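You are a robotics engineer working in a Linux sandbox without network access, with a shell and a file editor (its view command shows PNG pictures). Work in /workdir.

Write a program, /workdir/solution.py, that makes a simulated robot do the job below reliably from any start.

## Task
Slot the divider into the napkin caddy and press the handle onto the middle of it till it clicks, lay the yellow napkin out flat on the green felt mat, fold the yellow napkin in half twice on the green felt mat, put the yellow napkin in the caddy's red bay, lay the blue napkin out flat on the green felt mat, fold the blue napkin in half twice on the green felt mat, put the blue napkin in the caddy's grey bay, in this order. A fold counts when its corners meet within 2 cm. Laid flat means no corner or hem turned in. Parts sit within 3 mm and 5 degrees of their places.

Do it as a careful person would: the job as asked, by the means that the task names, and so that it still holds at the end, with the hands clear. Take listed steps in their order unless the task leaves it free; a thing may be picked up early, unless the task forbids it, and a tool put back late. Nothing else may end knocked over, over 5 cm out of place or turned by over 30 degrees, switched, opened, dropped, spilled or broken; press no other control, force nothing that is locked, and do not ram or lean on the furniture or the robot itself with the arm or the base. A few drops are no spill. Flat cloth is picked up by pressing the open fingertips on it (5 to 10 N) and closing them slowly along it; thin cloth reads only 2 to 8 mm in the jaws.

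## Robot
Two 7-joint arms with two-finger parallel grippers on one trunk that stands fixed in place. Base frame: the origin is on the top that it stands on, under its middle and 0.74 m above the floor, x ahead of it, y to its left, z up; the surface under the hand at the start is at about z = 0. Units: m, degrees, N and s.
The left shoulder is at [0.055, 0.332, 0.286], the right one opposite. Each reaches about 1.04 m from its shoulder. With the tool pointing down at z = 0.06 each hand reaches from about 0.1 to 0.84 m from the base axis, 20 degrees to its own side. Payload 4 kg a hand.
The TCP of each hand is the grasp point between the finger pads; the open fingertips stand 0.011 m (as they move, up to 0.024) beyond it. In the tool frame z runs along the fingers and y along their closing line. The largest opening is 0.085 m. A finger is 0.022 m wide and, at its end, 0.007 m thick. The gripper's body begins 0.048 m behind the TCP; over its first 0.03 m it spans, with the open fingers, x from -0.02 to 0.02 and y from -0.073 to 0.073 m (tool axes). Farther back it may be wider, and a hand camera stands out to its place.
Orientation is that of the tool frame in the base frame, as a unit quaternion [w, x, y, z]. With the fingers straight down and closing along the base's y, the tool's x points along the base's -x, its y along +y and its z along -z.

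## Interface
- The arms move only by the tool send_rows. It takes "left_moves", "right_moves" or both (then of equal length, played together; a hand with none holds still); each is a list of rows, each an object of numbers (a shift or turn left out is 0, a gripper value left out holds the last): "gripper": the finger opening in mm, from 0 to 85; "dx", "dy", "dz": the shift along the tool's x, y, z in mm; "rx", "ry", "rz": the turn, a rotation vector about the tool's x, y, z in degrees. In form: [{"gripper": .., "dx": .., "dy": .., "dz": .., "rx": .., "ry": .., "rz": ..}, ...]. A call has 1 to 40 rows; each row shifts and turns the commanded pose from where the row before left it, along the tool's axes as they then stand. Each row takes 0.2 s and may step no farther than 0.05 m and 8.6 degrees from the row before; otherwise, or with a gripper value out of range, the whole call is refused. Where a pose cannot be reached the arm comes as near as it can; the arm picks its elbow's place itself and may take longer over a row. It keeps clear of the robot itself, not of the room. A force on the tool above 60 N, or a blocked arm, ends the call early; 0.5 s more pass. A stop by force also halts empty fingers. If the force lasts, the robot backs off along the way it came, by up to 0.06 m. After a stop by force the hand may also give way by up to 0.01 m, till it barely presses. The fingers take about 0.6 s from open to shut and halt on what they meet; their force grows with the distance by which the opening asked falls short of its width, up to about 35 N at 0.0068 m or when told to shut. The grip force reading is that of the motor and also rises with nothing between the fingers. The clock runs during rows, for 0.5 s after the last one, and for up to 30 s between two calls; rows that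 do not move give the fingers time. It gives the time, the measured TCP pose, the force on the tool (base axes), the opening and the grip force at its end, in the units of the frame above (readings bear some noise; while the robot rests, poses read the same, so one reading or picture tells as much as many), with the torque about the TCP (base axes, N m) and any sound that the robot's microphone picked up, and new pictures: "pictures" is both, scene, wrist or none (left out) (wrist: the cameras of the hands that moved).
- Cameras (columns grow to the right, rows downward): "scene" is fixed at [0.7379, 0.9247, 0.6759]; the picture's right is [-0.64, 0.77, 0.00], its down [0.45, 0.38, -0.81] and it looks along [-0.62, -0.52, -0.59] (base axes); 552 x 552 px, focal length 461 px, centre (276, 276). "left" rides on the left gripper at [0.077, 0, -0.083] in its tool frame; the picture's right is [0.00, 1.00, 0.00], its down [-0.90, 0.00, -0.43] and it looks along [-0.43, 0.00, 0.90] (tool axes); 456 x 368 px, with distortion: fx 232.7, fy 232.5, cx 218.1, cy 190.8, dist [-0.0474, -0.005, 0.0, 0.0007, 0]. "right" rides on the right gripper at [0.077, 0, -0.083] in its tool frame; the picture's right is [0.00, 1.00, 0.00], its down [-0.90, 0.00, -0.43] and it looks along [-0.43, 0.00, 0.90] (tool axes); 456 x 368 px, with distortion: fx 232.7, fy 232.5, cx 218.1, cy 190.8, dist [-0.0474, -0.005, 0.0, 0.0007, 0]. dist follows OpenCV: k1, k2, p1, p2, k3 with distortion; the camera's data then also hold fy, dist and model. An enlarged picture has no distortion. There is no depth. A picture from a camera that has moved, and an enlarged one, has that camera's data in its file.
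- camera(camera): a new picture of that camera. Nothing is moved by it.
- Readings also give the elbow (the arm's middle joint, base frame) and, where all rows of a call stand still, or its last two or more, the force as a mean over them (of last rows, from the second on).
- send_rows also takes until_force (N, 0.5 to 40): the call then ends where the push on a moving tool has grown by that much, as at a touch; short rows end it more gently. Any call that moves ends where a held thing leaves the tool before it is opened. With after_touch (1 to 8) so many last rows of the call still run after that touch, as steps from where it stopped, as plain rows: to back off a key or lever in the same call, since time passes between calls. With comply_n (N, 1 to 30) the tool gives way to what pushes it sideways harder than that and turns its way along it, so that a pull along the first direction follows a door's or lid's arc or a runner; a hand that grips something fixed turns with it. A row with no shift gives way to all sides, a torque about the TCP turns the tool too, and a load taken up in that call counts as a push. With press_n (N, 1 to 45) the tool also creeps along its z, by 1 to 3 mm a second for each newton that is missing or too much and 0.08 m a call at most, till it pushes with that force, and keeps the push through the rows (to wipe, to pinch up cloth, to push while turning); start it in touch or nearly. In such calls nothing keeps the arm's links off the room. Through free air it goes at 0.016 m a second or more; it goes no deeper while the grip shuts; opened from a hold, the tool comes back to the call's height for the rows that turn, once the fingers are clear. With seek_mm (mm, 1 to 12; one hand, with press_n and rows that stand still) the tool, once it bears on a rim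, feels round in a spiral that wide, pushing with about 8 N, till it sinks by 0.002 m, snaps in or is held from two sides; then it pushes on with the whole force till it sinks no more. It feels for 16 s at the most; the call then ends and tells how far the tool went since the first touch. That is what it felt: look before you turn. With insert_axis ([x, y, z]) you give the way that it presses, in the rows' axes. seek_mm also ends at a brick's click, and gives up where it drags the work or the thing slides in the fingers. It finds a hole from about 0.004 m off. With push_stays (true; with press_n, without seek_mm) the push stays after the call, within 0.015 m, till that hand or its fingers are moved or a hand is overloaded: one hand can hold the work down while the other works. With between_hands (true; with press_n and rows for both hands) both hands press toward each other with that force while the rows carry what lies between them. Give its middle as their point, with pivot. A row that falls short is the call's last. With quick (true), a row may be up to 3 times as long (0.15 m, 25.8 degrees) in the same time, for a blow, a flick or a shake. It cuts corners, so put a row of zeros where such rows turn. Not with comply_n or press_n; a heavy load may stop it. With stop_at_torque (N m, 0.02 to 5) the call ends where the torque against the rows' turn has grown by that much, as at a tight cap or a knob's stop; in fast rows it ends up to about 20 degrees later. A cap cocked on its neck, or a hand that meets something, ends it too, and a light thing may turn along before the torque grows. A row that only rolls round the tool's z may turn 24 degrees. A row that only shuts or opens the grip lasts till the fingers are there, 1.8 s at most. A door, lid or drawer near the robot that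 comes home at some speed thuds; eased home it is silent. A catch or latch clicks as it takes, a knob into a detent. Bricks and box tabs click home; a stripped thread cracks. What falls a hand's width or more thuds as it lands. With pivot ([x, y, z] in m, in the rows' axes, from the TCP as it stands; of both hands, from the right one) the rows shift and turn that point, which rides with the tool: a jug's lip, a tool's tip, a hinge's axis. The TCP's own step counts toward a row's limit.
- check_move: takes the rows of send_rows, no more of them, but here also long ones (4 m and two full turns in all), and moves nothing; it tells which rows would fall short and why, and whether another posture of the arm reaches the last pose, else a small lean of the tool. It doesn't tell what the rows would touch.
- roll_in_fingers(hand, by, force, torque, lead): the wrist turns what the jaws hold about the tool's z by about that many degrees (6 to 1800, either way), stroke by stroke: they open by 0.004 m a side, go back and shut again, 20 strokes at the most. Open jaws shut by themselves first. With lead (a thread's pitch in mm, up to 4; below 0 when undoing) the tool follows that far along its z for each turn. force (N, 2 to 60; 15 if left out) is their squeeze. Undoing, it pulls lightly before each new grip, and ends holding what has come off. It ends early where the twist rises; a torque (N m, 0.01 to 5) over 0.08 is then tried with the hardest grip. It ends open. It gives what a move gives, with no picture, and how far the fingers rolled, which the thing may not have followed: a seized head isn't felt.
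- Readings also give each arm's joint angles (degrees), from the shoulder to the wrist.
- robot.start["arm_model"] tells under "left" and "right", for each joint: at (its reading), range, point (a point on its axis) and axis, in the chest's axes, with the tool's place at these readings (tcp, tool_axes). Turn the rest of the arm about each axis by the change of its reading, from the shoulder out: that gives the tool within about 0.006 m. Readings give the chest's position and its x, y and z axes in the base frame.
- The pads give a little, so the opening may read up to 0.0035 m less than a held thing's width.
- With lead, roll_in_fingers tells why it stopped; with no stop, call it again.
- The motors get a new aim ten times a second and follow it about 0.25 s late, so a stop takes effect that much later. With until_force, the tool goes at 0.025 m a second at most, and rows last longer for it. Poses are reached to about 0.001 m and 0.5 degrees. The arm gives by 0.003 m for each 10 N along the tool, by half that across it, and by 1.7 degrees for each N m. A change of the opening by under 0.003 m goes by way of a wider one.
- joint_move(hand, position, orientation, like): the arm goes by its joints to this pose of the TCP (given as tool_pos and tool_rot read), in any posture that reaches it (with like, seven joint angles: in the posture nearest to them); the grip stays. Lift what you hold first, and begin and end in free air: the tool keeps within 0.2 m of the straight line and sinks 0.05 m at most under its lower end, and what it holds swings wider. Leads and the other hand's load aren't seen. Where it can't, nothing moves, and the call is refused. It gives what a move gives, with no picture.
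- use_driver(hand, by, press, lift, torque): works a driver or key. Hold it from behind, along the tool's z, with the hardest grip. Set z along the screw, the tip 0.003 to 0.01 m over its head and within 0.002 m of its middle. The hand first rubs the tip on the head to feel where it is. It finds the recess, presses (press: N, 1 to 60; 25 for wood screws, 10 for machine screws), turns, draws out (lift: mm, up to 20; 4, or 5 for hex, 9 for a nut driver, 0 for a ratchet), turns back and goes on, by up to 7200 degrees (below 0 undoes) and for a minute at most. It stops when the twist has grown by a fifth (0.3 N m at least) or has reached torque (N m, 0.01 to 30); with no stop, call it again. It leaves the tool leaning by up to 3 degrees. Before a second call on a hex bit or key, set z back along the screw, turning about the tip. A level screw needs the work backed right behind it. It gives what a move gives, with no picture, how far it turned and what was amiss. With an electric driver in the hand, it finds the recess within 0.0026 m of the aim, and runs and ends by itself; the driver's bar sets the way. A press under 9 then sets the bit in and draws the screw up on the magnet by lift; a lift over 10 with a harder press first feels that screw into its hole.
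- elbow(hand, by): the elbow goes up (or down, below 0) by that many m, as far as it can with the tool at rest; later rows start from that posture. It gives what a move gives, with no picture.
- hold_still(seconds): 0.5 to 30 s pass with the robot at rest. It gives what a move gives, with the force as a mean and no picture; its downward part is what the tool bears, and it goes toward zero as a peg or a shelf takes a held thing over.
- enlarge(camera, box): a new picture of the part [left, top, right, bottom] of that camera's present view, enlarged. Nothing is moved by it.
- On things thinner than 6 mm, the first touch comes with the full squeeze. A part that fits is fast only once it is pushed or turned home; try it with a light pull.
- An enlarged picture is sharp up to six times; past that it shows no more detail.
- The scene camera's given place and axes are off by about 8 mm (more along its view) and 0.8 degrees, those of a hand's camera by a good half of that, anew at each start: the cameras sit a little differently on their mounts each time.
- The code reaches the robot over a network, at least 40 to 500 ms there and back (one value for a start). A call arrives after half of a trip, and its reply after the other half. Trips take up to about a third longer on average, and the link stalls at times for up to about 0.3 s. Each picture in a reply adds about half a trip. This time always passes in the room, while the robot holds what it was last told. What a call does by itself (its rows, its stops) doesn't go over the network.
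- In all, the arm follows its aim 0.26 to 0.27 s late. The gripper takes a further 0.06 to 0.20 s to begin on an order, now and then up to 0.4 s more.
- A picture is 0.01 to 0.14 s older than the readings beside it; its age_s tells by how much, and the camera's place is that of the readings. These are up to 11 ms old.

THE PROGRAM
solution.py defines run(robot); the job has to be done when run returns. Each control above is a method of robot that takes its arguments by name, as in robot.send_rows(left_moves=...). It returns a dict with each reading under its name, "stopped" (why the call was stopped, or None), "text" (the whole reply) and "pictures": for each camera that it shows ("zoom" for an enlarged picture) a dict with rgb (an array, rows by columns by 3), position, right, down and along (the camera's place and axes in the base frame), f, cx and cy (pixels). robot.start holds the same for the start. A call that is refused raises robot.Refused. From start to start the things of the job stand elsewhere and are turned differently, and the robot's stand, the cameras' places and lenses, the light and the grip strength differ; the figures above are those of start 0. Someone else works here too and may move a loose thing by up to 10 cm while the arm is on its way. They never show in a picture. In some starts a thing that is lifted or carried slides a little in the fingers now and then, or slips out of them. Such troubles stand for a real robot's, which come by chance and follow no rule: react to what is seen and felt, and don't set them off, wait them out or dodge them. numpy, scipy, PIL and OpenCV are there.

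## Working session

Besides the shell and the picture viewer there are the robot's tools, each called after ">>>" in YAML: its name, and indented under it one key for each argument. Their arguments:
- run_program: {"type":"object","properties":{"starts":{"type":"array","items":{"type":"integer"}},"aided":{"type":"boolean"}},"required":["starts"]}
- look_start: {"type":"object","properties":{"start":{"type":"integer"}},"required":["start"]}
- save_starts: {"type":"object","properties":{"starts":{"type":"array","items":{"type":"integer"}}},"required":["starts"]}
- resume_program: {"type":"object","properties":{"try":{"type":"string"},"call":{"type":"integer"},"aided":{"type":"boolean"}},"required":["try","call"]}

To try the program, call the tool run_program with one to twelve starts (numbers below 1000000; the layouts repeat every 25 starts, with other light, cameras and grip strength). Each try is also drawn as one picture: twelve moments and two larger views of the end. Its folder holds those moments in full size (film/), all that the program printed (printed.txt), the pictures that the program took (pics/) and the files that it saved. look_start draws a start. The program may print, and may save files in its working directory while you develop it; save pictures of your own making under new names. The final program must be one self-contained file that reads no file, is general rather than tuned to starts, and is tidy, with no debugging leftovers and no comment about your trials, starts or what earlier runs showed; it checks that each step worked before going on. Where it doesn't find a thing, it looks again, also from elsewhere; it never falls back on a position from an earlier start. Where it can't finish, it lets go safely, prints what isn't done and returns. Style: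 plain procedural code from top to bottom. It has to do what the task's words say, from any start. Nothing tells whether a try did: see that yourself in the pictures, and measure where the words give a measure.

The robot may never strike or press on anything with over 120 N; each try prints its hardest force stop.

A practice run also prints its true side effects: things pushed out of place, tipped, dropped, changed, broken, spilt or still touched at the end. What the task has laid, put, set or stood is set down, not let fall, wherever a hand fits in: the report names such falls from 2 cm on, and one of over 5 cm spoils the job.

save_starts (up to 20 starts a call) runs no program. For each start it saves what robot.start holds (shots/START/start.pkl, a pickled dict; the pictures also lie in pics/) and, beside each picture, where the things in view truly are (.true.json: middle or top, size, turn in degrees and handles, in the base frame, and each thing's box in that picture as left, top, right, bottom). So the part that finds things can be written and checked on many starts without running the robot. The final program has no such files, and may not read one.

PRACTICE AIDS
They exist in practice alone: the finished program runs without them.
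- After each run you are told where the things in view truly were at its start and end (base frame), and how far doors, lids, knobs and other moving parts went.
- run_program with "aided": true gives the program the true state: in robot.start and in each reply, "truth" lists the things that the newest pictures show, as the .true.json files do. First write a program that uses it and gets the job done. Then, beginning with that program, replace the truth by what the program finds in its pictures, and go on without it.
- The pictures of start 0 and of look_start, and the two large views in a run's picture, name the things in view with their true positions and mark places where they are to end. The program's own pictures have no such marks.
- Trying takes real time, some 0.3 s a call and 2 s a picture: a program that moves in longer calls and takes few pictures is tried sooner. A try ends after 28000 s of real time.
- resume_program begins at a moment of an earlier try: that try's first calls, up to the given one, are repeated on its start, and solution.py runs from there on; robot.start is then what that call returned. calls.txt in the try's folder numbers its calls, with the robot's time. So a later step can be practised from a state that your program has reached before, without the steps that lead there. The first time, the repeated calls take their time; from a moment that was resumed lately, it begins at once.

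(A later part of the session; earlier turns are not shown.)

View /workdir/view/a.png

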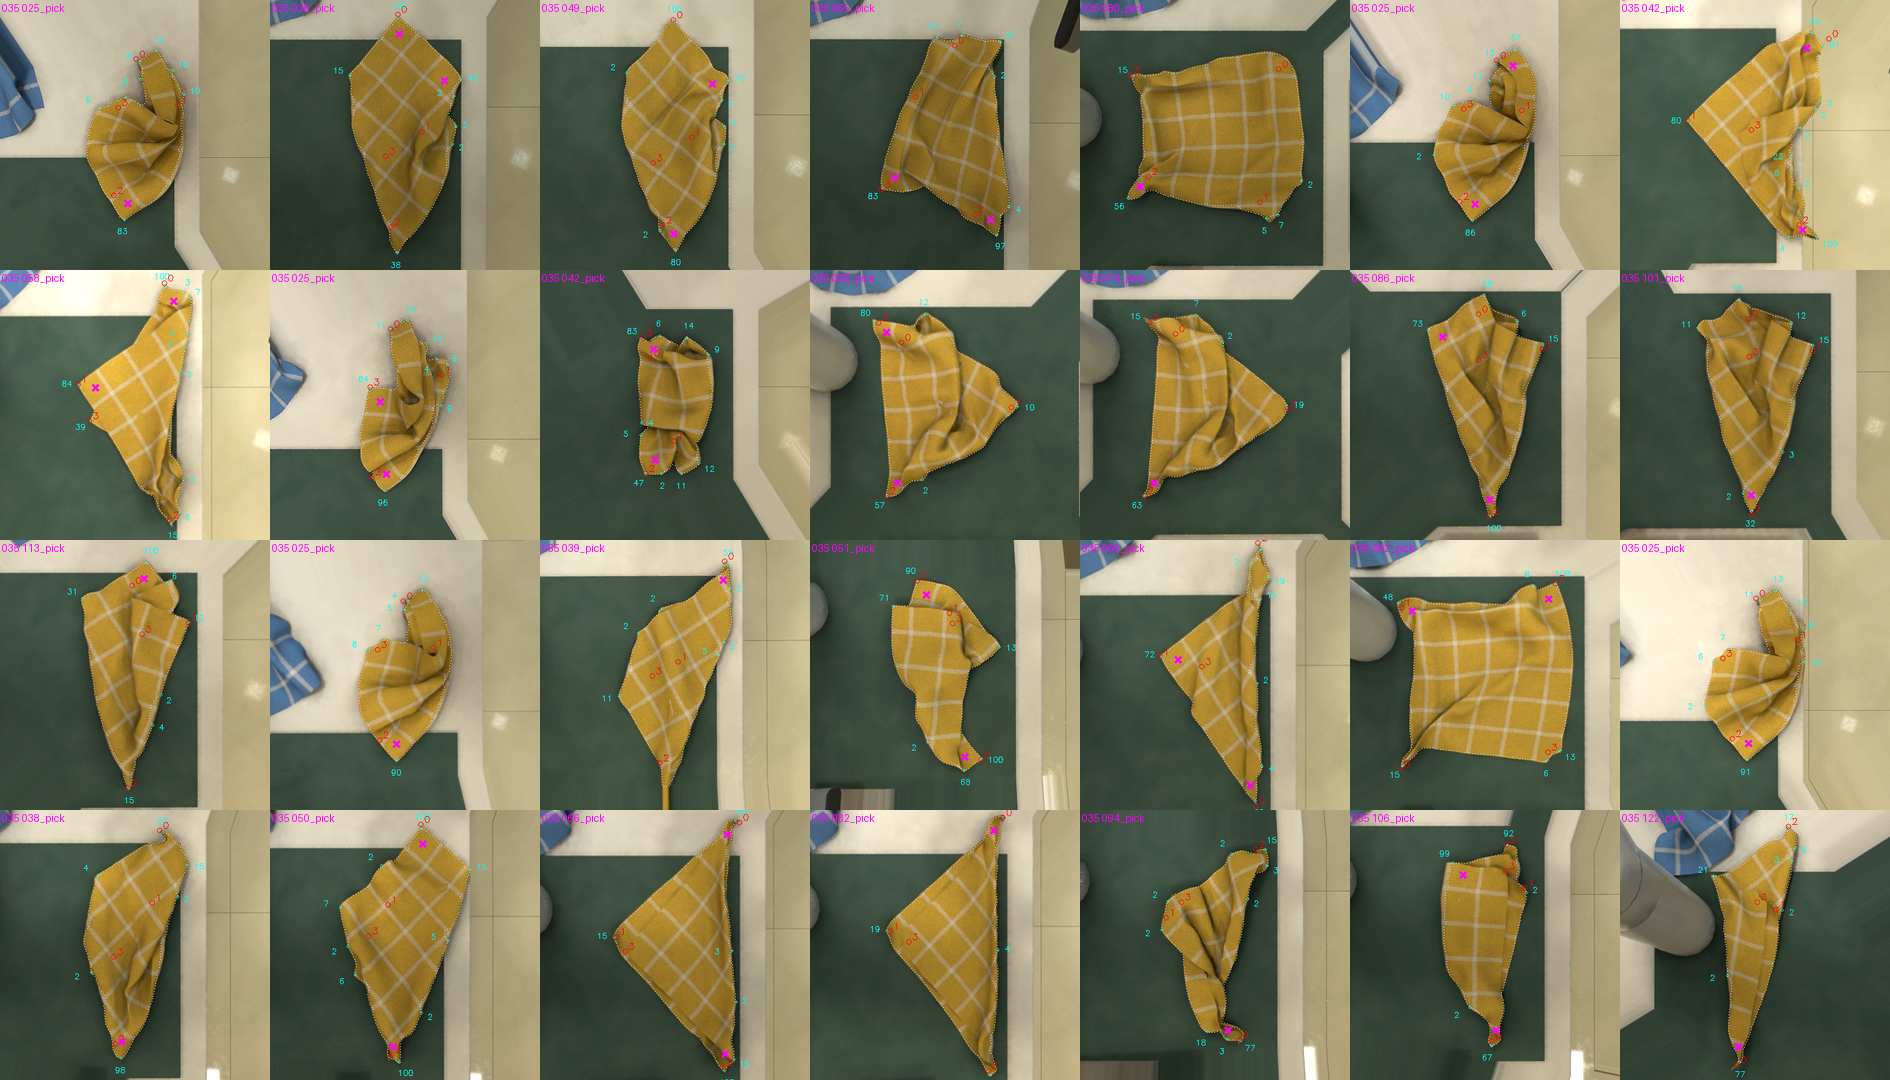

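```bash
cd /workdir && wc -l src/*.py && cat src/10_core.py
```

```text
  384 src/10_core.py
  251 src/20_vision.py
  118 src/30_survey.py
  260 src/40_caddy.py
  102 src/50_cloth.py
  212 src/60_spread.py
   30 src/80_run.py
   92 src/90_dev.py
  121 src/xlib.py
 1570 total
"""Assemble the napkin caddy, then spread, fold and stow the yellow and the blue napkin.

Lengths are in m and angles in degrees, in the robot's base frame. A hand's "stance" is
[x, y, z, yaw, lean_x, lean_y]: the place of its shut fingertips, the heading of its camera side,
and how far the fingers lean from straight down toward x and y. A "pose" is (TCP, rotation matrix).
"""
import cv2
import numpy as np
from scipy import ndimage
from scipy.optimize import least_squares
from scipy.spatial.transform import Rotation

HANDS = ("left", "right")
CAMERAS = ("left", "right", "scene")
OTHER = {"left": "right", "right": "left"}
UPPER_ARM, FOREARM, WRIST_TO_TCP, TCP_TO_TIP = 0.4208, 0.3143, 0.3095, 0.024
GIVE = np.array([0.00015, 0.00015, 0.0003])
CAMERA_AT = np.array([0.077, 0.0, -0.083])
CAMERA_AXES = np.array([[0, 1, 0], [-0.903, 0, -0.4296], [-0.4296, 0, 0.903]])
REST = {"left": np.array([0.2, 0.72, 0.22, 0, 0, 0]), "right": np.array([0.32, -0.02, 0.22, 60, 0, 0])}
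# Balls that cover a hand: x, y, z in the tool frame, and radius.
HAND_BALLS = np.array([
    [0, 0, 0.005, 0.022], [0, 0.02, -0.02, 0.026], [0, -0.02, -0.02, 0.026],
    [0, 0.042, -0.057, 0.028], [0, -0.042, -0.057, 0.028], [0, 0, -0.11, 0.046], [-0.032, 0, -0.09, 0.03],
    [0.079, 0, -0.089, 0.027], [0.06, 0.025, -0.14, 0.029], [0.06, -0.025, -0.14, 0.029],
    [0, 0, -0.16, 0.043], [0, 0, -0.21, 0.043], [0, 0, -0.26, 0.048], [0, 0, -0.31, 0.058]])
UP = np.array([0.0, 0.0, 1.0])

# The robot, its last reply, the poses it was last told, and what has been measured so far.
STATE = {}


class Setback(Exception):
    """A step did not work out; the caller looks again or gives up."""


# ---------------------------------------------------------------- geometry

def unit(vector):
    return np.asarray(vector, float) / max(np.linalg.norm(vector), 1e-12)


def heading(vector):
    return float(np.degrees(np.arctan2(vector[1], vector[0])))


def toward(angle):
    return np.array([np.cos(np.radians(angle)), np.sin(np.radians(angle))])


def wrap(angle, period=360):
    return (angle + period / 2) % period - period / 2


def turn(axes, angles):
    return Rotation.from_euler(axes, angles, degrees=True).as_matrix()


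def joined(pose, inner):
    """The pose that is given as inner in the axes of pose."""
    return pose[0] + pose[1] @ inner[0], pose[1] @ inner[1]


def inverse(pose):
    return -pose[1].T @ pose[0], pose[1].T


def stance(xy, z, yaw, lean=(0, 0)):
    return np.array([xy[0], xy[1], z, yaw, lean[0], lean[1]], float)


def at_height(s, z):
    return np.r_[s[:2], z, s[3:]]


def pose_of(stances):
    s = np.asarray(stances, float)
    zero = np.zeros(s.shape[:-1])
    lean = Rotation.from_rotvec(np.stack([s[..., 5], -s[..., 4], zero], -1), degrees=True)
    yaw = Rotation.from_rotvec(np.stack([zero, zero, s[..., 3]], -1), degrees=True)
    rot = (lean * yaw).as_matrix() * [1, -1, -1]
    return s[..., :3] - TCP_TO_TIP * rot[..., 2], rot


def stance_of(pose):
    pos, rot = pose
    lean = unit(rot[:2, 2]) * np.degrees(np.arccos(np.clip(-rot[2, 2], -1, 1)))
    upright = Rotation.from_rotvec([-lean[1], lean[0], 0], degrees=True).as_matrix() @ rot
    return np.r_[pos + TCP_TO_TIP * rot[:, 2], heading(upright[:, 0]), lean]


def drawn_back(s, by):
    """A stance shifted back along the fingers."""
    return np.r_[s[:3] - by * pose_of(s)[1][:, 2], s[3:]]


# ---------------------------------------------------------------- model of the arms

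def solve_arm(hand, pos, rot):
    """Elbow-up joint angles (without the third joint), elbows and wrists for arrays of poses."""
    shoulder = STATE["shoulder"][hand]
    wrist = pos - WRIST_TO_TCP * rot[:, :, 2]
    w = wrist - shoulder
    azimuth = np.arctan2(w[:, 1], w[:, 0])
    bend = np.arccos(np.clip(((w ** 2).sum(1) - UPPER_ARM ** 2 - FOREARM ** 2) / (2 * UPPER_ARM * FOREARM), -1, 1))
    pitch = (np.arctan2(np.hypot(w[:, 0], w[:, 1]), w[:, 2])
             - np.arctan2(FOREARM * np.sin(bend), UPPER_ARM + FOREARM * np.cos(bend)))
    elbow = shoulder + UPPER_ARM * np.c_[np.sin(pitch) * np.cos(azimuth), np.sin(pitch) * np.sin(azimuth), np.cos(pitch)]
    m = Rotation.from_euler("ZY", np.c_[azimuth, pitch + bend]).inv().as_matrix() @ rot * [-1, -1, 1]
    joints = np.c_[azimuth, pitch, bend, np.arctan2(m[:, 1, 2], m[:, 0, 2]),
                   np.arccos(np.clip(m[:, 2, 2], -1, 1)), np.arctan2(m[:, 2, 1], -m[:, 2, 0])]
    return np.degrees(joints), elbow, wrist


def poses_of_joints(hand, joints):
    upper = turn("ZY", joints[:, :2])
    fore = turn("ZY", np.c_[joints[:, 0], joints[:, 1] + joints[:, 2]])
    rot = fore @ turn("ZYZ", joints[:, 3:]) * [-1, -1, 1]
    reach = UPPER_ARM * upper[:, :, 2] + FOREARM * fore[:, :, 2] + WRIST_TO_TCP * rot[:, :, 2]
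    return STATE["shoulder"][hand] + reach, rot


def joints_at(hand, pose):
    return solve_arm(hand, pose[0][None], pose[1][None])[0][0]


def clearance(points):
    """How far points are from the caddy and what stands in it."""
    return np.min([np.ones(points.shape[:-1])] + [np.linalg.norm(np.maximum(np.abs((points - middle) @ axes) - half, 0), axis=-1)
                                                  for middle, axes, half in STATE["obstacles"]], 0)


def arm_body(hand, pos, rot):
    """For arrays of poses: the balls that cover the arm (centres, radii), its ease, and its joint angles.

    Ease is the least margin to a joint's end, the robot's columns, the table and the caddy:
    below 0 a pose is out of the question, from 1 on it is comfortable.
    """
    pos, rot = np.reshape(pos, (-1, 3)), np.reshape(rot, (-1, 3, 3))
    q, elbow, wrist = solve_arm(hand, pos, rot)
    shoulder = STATE["shoulder"][hand]
    grip = pos[:, None] + np.einsum("nij,kj->nki", rot, HAND_BALLS[:, :3])
    links = [wrist + (elbow - wrist) * k for k in (0.2, 0.4, 0.6, 0.8, 1)]
    links += [elbow + (shoulder - elbow) * k for k in (0.2, 0.4, 0.6, 0.8)]
    centres = np.concatenate([grip, np.stack(links, 1)], 1)
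    radii = np.r_[HAND_BALLS[:, 3], 0.05, 0.05, 0.05, 0.058, 0.068, 0.058, 0.055, 0.055, 0.06]
    outer, size = centres[:, :-5], radii[:-5]
    posts = [(s[:2], low, high, r) for s in STATE["shoulder"].values() for low, high, r in ((0, 0.3, 0.047), (0.27, 0.3, 0.066))]
    posts += [((0, 0), 0, 0.09, 0.05), ((-0.01, 0), 0, 2, 0.035)]
    gap = np.full(len(pos), 1.0)
    for xy, low, high, radius in posts:
        beyond = outer[..., 2] - np.clip(outer[..., 2], low, high)
        gap = np.minimum(gap, (np.hypot(np.linalg.norm(outer[..., :2] - xy, axis=2), beyond) - size - radius).min(1))
    room = (np.minimum(outer[..., 2], clearance(outer)) - size)[:, 3:].min(1)
    ease = np.min([(q[:, 1] - 2) / 5, (143 - q[:, 2]) / 6, (q[:, 2] - 18) / 20, (135 - abs(q[:, 3])) / 40, (q[:, 4] - 5) / 14,
                   (113 - q[:, 4]) / 10, (168 - abs(q[:, 5])) / 25, (165 - abs(q[:, 0])) / 10,
                   (np.linalg.norm((wrist - shoulder)[:, :2], axis=1) - 0.14) / 0.06,
                   (gap - 0.008) / 0.02, (room - 0.002) / 0.01], 0)
    return centres, radii, ease, q


def gap_between(body, other):
    return (np.linalg.norm(body[0][:, :, None] - other[0][:, None], axis=3) - body[1][:, None] - other[1]).min((1, 2))


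def ease_of(tracks):
    """The least ease along tracks of poses that are played together; a hand without a track holds still."""
    bodies = {hand: arm_body(hand, *tracks.get(hand, STATE["aim"][hand])) for hand in HANDS}
    if any(np.abs(np.diff(bodies[hand][3], axis=0)).max(initial=0) > 90 for hand in tracks):
        return -1.0
    margins = [bodies[hand][2] for hand in tracks] + [(gap_between(*bodies.values()) - 0.008) / 0.025]
    # A track may begin in a tight spot as long as it gets no tighter.
    return min(m.min() if m[0] > 0.1 or len(m) == 1 else m.min() - m[0] + 0.1 for m in margins)


# ---------------------------------------------------------------- moving

def measured(hand):
    w, x, y, z = STATE["reply"][hand + "_tool_rot"]
    return np.array(STATE["reply"][hand + "_tool_pos"]), Rotation.from_quat([x, y, z, w]).as_matrix()


def opening(hand):
    return STATE["reply"][hand + "_grip_width"]


def force_on(hand):
    return np.array(STATE["reply"].get(hand + "_mean force", STATE["reply"][hand + "_contact_force"]))


def present(hand, near_yaw=0.0):
    s = stance_of(STATE["aim"][hand])
    s[3] = near_yaw + wrap(s[3] - near_yaw)
    return s


def send(rows, **options):
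    """Send rows ({hand: list}). After a stop or a press, the hands' aims are where they have got to."""
    STATE["reply"] = STATE["robot"].send_rows(**{hand + "_moves": rows[hand] for hand in rows}, **options)
    STATE["heard"] += str(STATE["reply"].get("heard", ""))
    STATE["grip"].update({hand: row["gripper"] for hand in rows for row in rows[hand] if "gripper" in row})
    if STATE["reply"]["stopped"] or "press_n" in options:
        for hand in rows:
            pos, rot = measured(hand)
            STATE["aim"][hand] = pos - rot @ (GIVE * (STATE["reply"][hand + "_contact_force"] @ rot)), rot
    return STATE["reply"]["stopped"]


def set_grip(hands, mm, wait=1):
    send({hand: [{"gripper": float(mm)}] + [{"dz": 0.0}] * wait for hand in hands})


def pause(hands, count=3):
    send({hand: [{"dz": 0.0}] * count for hand in hands})


def play(tracks, step=0.04, grip=None, settle=2, **options):
    """Follow finely sampled tracks of poses, easing in and out. Gives True if a touch ended the move."""
    cost = np.max([np.maximum(np.linalg.norm(np.diff(pos, axis=0), axis=1) / step,
                              Rotation.from_matrix(rot[:-1].transpose(0, 2, 1) @ rot[1:]).magnitude() / np.radians(7.5))
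                   for pos, rot in tracks.values()], 0)
    progress = np.r_[0, np.cumsum(cost + 1e-9)]
    ramp = [0.25, 0.6] if step > 0.006 else []
    speeds = np.array(ramp + [1.0] * int(max(1, np.ceil(progress[-1] - 2 * sum(ramp)))) + ramp[::-1])
    marks = np.interp(np.cumsum(speeds) / speeds.sum() * progress[-1], progress, np.arange(len(progress)))
    rows = {}
    for hand, (pos, rot) in tracks.items():
        p, r = STATE["aim"][hand]
        rows[hand] = []
        for mark in marks:
            i = min(int(mark), len(pos) - 2)
            p_next = pos[i] + (mark - i) * (pos[i + 1] - pos[i])
            r_next = rot[i] @ (Rotation.from_matrix(rot[i].T @ rot[i + 1]) ** (mark - i)).as_matrix()
            change = np.r_[r.T @ (p_next - p) * 1000, Rotation.from_matrix(r.T @ r_next).as_rotvec(degrees=True)]
            rows[hand].append(dict(zip(("dx", "dy", "dz", "rx", "ry", "rz"), change.tolist())))
            p, r = p_next, r_next
        rows[hand] += [{"dz": 0.0}] * settle
        if grip is not None:
            rows[hand][0]["gripper"] = float(grip)
    for first in range(0, len(marks) + settle, 40):
        stopped = send({hand: rows[hand][first:first + 40] for hand in rows}, **options)
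        if stopped and "until_force" in options and "as much as was asked" in stopped:
            return True
        if stopped:
            raise Setback(stopped)
    for hand, (pos, rot) in tracks.items():
        if np.linalg.norm(measured(hand)[0] - pos[-1]) > (0.012 if settle else 0.025):
            raise Setback(f"the {hand} hand fell short of its aim")
        p, r = measured(hand)
        trust = 0.3 if settle else 0.0
        STATE["aim"][hand] = pos[-1] + trust * (p - pos[-1]), rot[-1] @ (Rotation.from_matrix(rot[-1].T @ r) ** trust).as_matrix()
    return False


def track_through(stances, samples=12):
    stances = np.array(stances)
    marks = np.linspace(0, len(stances) - 1, samples * (len(stances) - 1) + 1)
    return pose_of(np.stack([np.interp(marks, np.arange(len(stances)), column) for column in stances.T], 1))


def move(ways, **options):
    """Go in straight lines through stances ({hand: list}), both hands in step."""
    tracks = {hand: track_through([present(hand, way[0][3]), *way]) for hand, way in ways.items()}
    if ease_of(tracks) < -0.25:
        raise Setback("no clear way for the arms")
    return play(tracks, **options)


def shift(hands, offset, **options):
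    return move({hand: [present(hand) + np.r_[offset, 0, 0, 0]] for hand in hands}, **options)


def travel(goals, **options):
    """Bring hands to stances through free air, by the joints, on a way that keeps the arms apart."""
    now = {hand: joints_at(hand, STATE["aim"][hand]) for hand in goals}
    end = {hand: joints_at(hand, pose_of(goals[hand])) for hand in goals}
    floor = {hand: min(present(hand)[2], goals[hand][2], 0.11) - 0.012 for hand in goals}
    routes = {}
    for hand in goals:
        a, b, rest = now[hand], end[hand], joints_at(hand, pose_of(REST[hand]))
        a_high, b_high = (joints_at(hand, pose_of(at_height(s, max(s[2], 0.17)))) for s in (present(hand), goals[hand]))
        routes[hand] = []
        for way in ([a, b], [a, a_high, b_high, b], [a, rest, rest, b]):
            for timing in ((0, 1), (0, 0.55), (0.45, 1)):
                marks = np.interp(np.linspace(0, 1, 97), timing, (0, len(way) - 1))
                track = poses_of_joints(hand, np.stack([np.interp(marks, range(len(way)), j) for j in np.array(way).T], 1))
                tips = track[0] + TCP_TO_TIP * track[1][:, :, 2]
                if tips[:, 2].min() > floor[hand] and clearance(tips).min() > min(0.025, *(0.7 * clearance(tips[[0, -1]]))):
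                    routes[hand].append(track)
    best, best_ease = None, 0.0
    for choice in sorted(np.ndindex(*[len(r) for r in routes.values()]), key=sum):
        tracks = {hand: routes[hand][i] for hand, i in zip(routes, choice)}
        ease = min(ease_of(tracks), 0.6)
        if ease > best_ease + (0.1 if best else 0):
            best, best_ease = tracks, ease
        if best_ease >= 0.5:
            break
    if best is None:
        raise Setback("no clear way for the arms")
    play(best, **options)
    for hand in goals:
        if np.linalg.norm(STATE["reply"][hand + "_elbow"] - solve_arm(hand, *best[hand])[1][-1]) > 0.11:
            STATE["reply"] = STATE["robot"].elbow(hand=hand, by=0.15)


def easiest(hand, stances, costs, other=None):
    """The stance that is cheapest and comfortable, with the other hand where it is or at the given stance."""
    body = arm_body(hand, *pose_of(stances))
    other_pose = STATE["aim"][OTHER[hand]] if other is None else pose_of(other)
    ease = np.minimum(body[2], (gap_between(body, arm_body(OTHER[hand], *other_pose)) - 0.008) / 0.025)
    way = np.abs(body[3] - joints_at(hand, STATE["aim"][hand])).max(1)
    total = np.where(ease > 0.1, np.array(costs) + 2 * np.maximum(1 - ease, 0) + way / 300, np.inf)
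    if not np.isfinite(total.min()):
        raise Setback(f"out of the {hand} hand's reach")
    return np.array(stances[int(total.argmin())])


def variants(wanted, slack):
    """Stances near a wanted one, with their departures from it and what these cost.

    slack tells how many degrees matter little: of twist, of lean about the closing line, and of lean along it.
    """
    steps = [np.linspace(-2, 2, count) if amount else [0] for amount, count in zip(slack, (5, 11, 7))]
    units = np.array(np.meshgrid(*steps)).reshape(3, -1).T
    away = units * slack
    yaw = wanted[3] + away[:, 0]
    lean = wanted[4:] + away[:, 1:2] * toward(yaw).T + away[:, 2:] * toward(yaw + 90).T
    return np.c_[np.tile(wanted[:3], (len(away), 1)), yaw, lean], away, (units ** 2).sum(1)


def cheapest_chain(stages, extra):
    """One variant from each stage, so that their costs and the changes between them add up to the least."""
    total, pointers = stages[0]["cost"] + extra[0], []
    for stage, more in zip(stages[1:], extra[1:]):
        through = total[:, None] + stage["change"]
        pointers.append(through.argmin(0))
        total = through.min(0) + stage["cost"] + more
    chain = [int(total.argmin())]
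    for pointer in pointers[::-1]:
        chain.insert(0, int(pointer[chain[0]]))
    return chain, total.min()


def fit_ways(wanted, slacks, flips=(0, 180)):
    """Twist and lean the wanted stances ({hand: list}) till the arms can pass through them in step.

    A flip turns a hand about its fingers for the whole way. Gives the cost and the ways, or (inf, None).
    """
    def strain(ease):
        return 3 * np.clip(1 - ease, 0, 1) ** 2 + 30 * np.maximum(0.2 - ease, 0)

    def stages_of(hand, flip):
        stages = []
        for s, slack in zip(wanted[hand], slacks):
            stances, away, cost = variants(s + [0, 0, 0, flip, 0, 0], slack)
            centres, radii, ease, joints = arm_body(hand, *pose_of(stances))
            keep = ease >= min(0, ease.max())
            stage = {"stances": stances[keep], "away": away[keep], "joints": joints[keep], "body": (centres[keep], radii),
                     "cost": (cost + strain(ease))[keep]}
            if stages:
                stage["change"] = (((stages[-1]["away"][:, None] - stage["away"]) / 25) ** 2).sum(2) + (
                    np.abs(stages[-1]["joints"][:, None] - stage["joints"]).max(2) / 70) ** 4
            stages.append(stage)
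        return stages

    options = {hand: [stages_of(hand, flip) for flip in flips] for hand in wanted}
    best = np.inf, None
    for choice in np.ndindex(*[len(flips)] * len(wanted)):
        stages = {hand: options[hand][i] for hand, i in zip(wanted, choice)}
        chains = {hand: cheapest_chain(stages[hand], [0] * len(slacks)) for hand in wanted}
        if sum(cost for _, cost in chains.values()) > best[0]:
            continue
        for hand, weight in zip(HANDS * 3, (0.03, 0.1, 0.3, 1, 1, 1)) if len(wanted) == 2 else ():
            others = [(stage["body"][0][i:i + 1], stage["body"][1]) for stage, i in zip(stages[OTHER[hand]], chains[OTHER[hand]][0])]
            chains[hand] = cheapest_chain(stages[hand], [weight * strain((gap_between(stage["body"], other) - 0.008) / 0.025)
                                                         for stage, other in zip(stages[hand], others)])
        ways = {hand: [stage["stances"][i] for stage, i in zip(stages[hand], chains[hand][0])] for hand in wanted}
        cost = sum(cost for _, cost in chains.values())
        bodies = [arm_body(hand, *track_through(way, 3)) for hand, way in ways.items()]
        if cost < best[0] and min(body[2].min() for body in bodies) > -0.1 and (len(bodies) == 1 or gap_between(*bodies).min() > 0.008):
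            best = cost, ways
    return best
```

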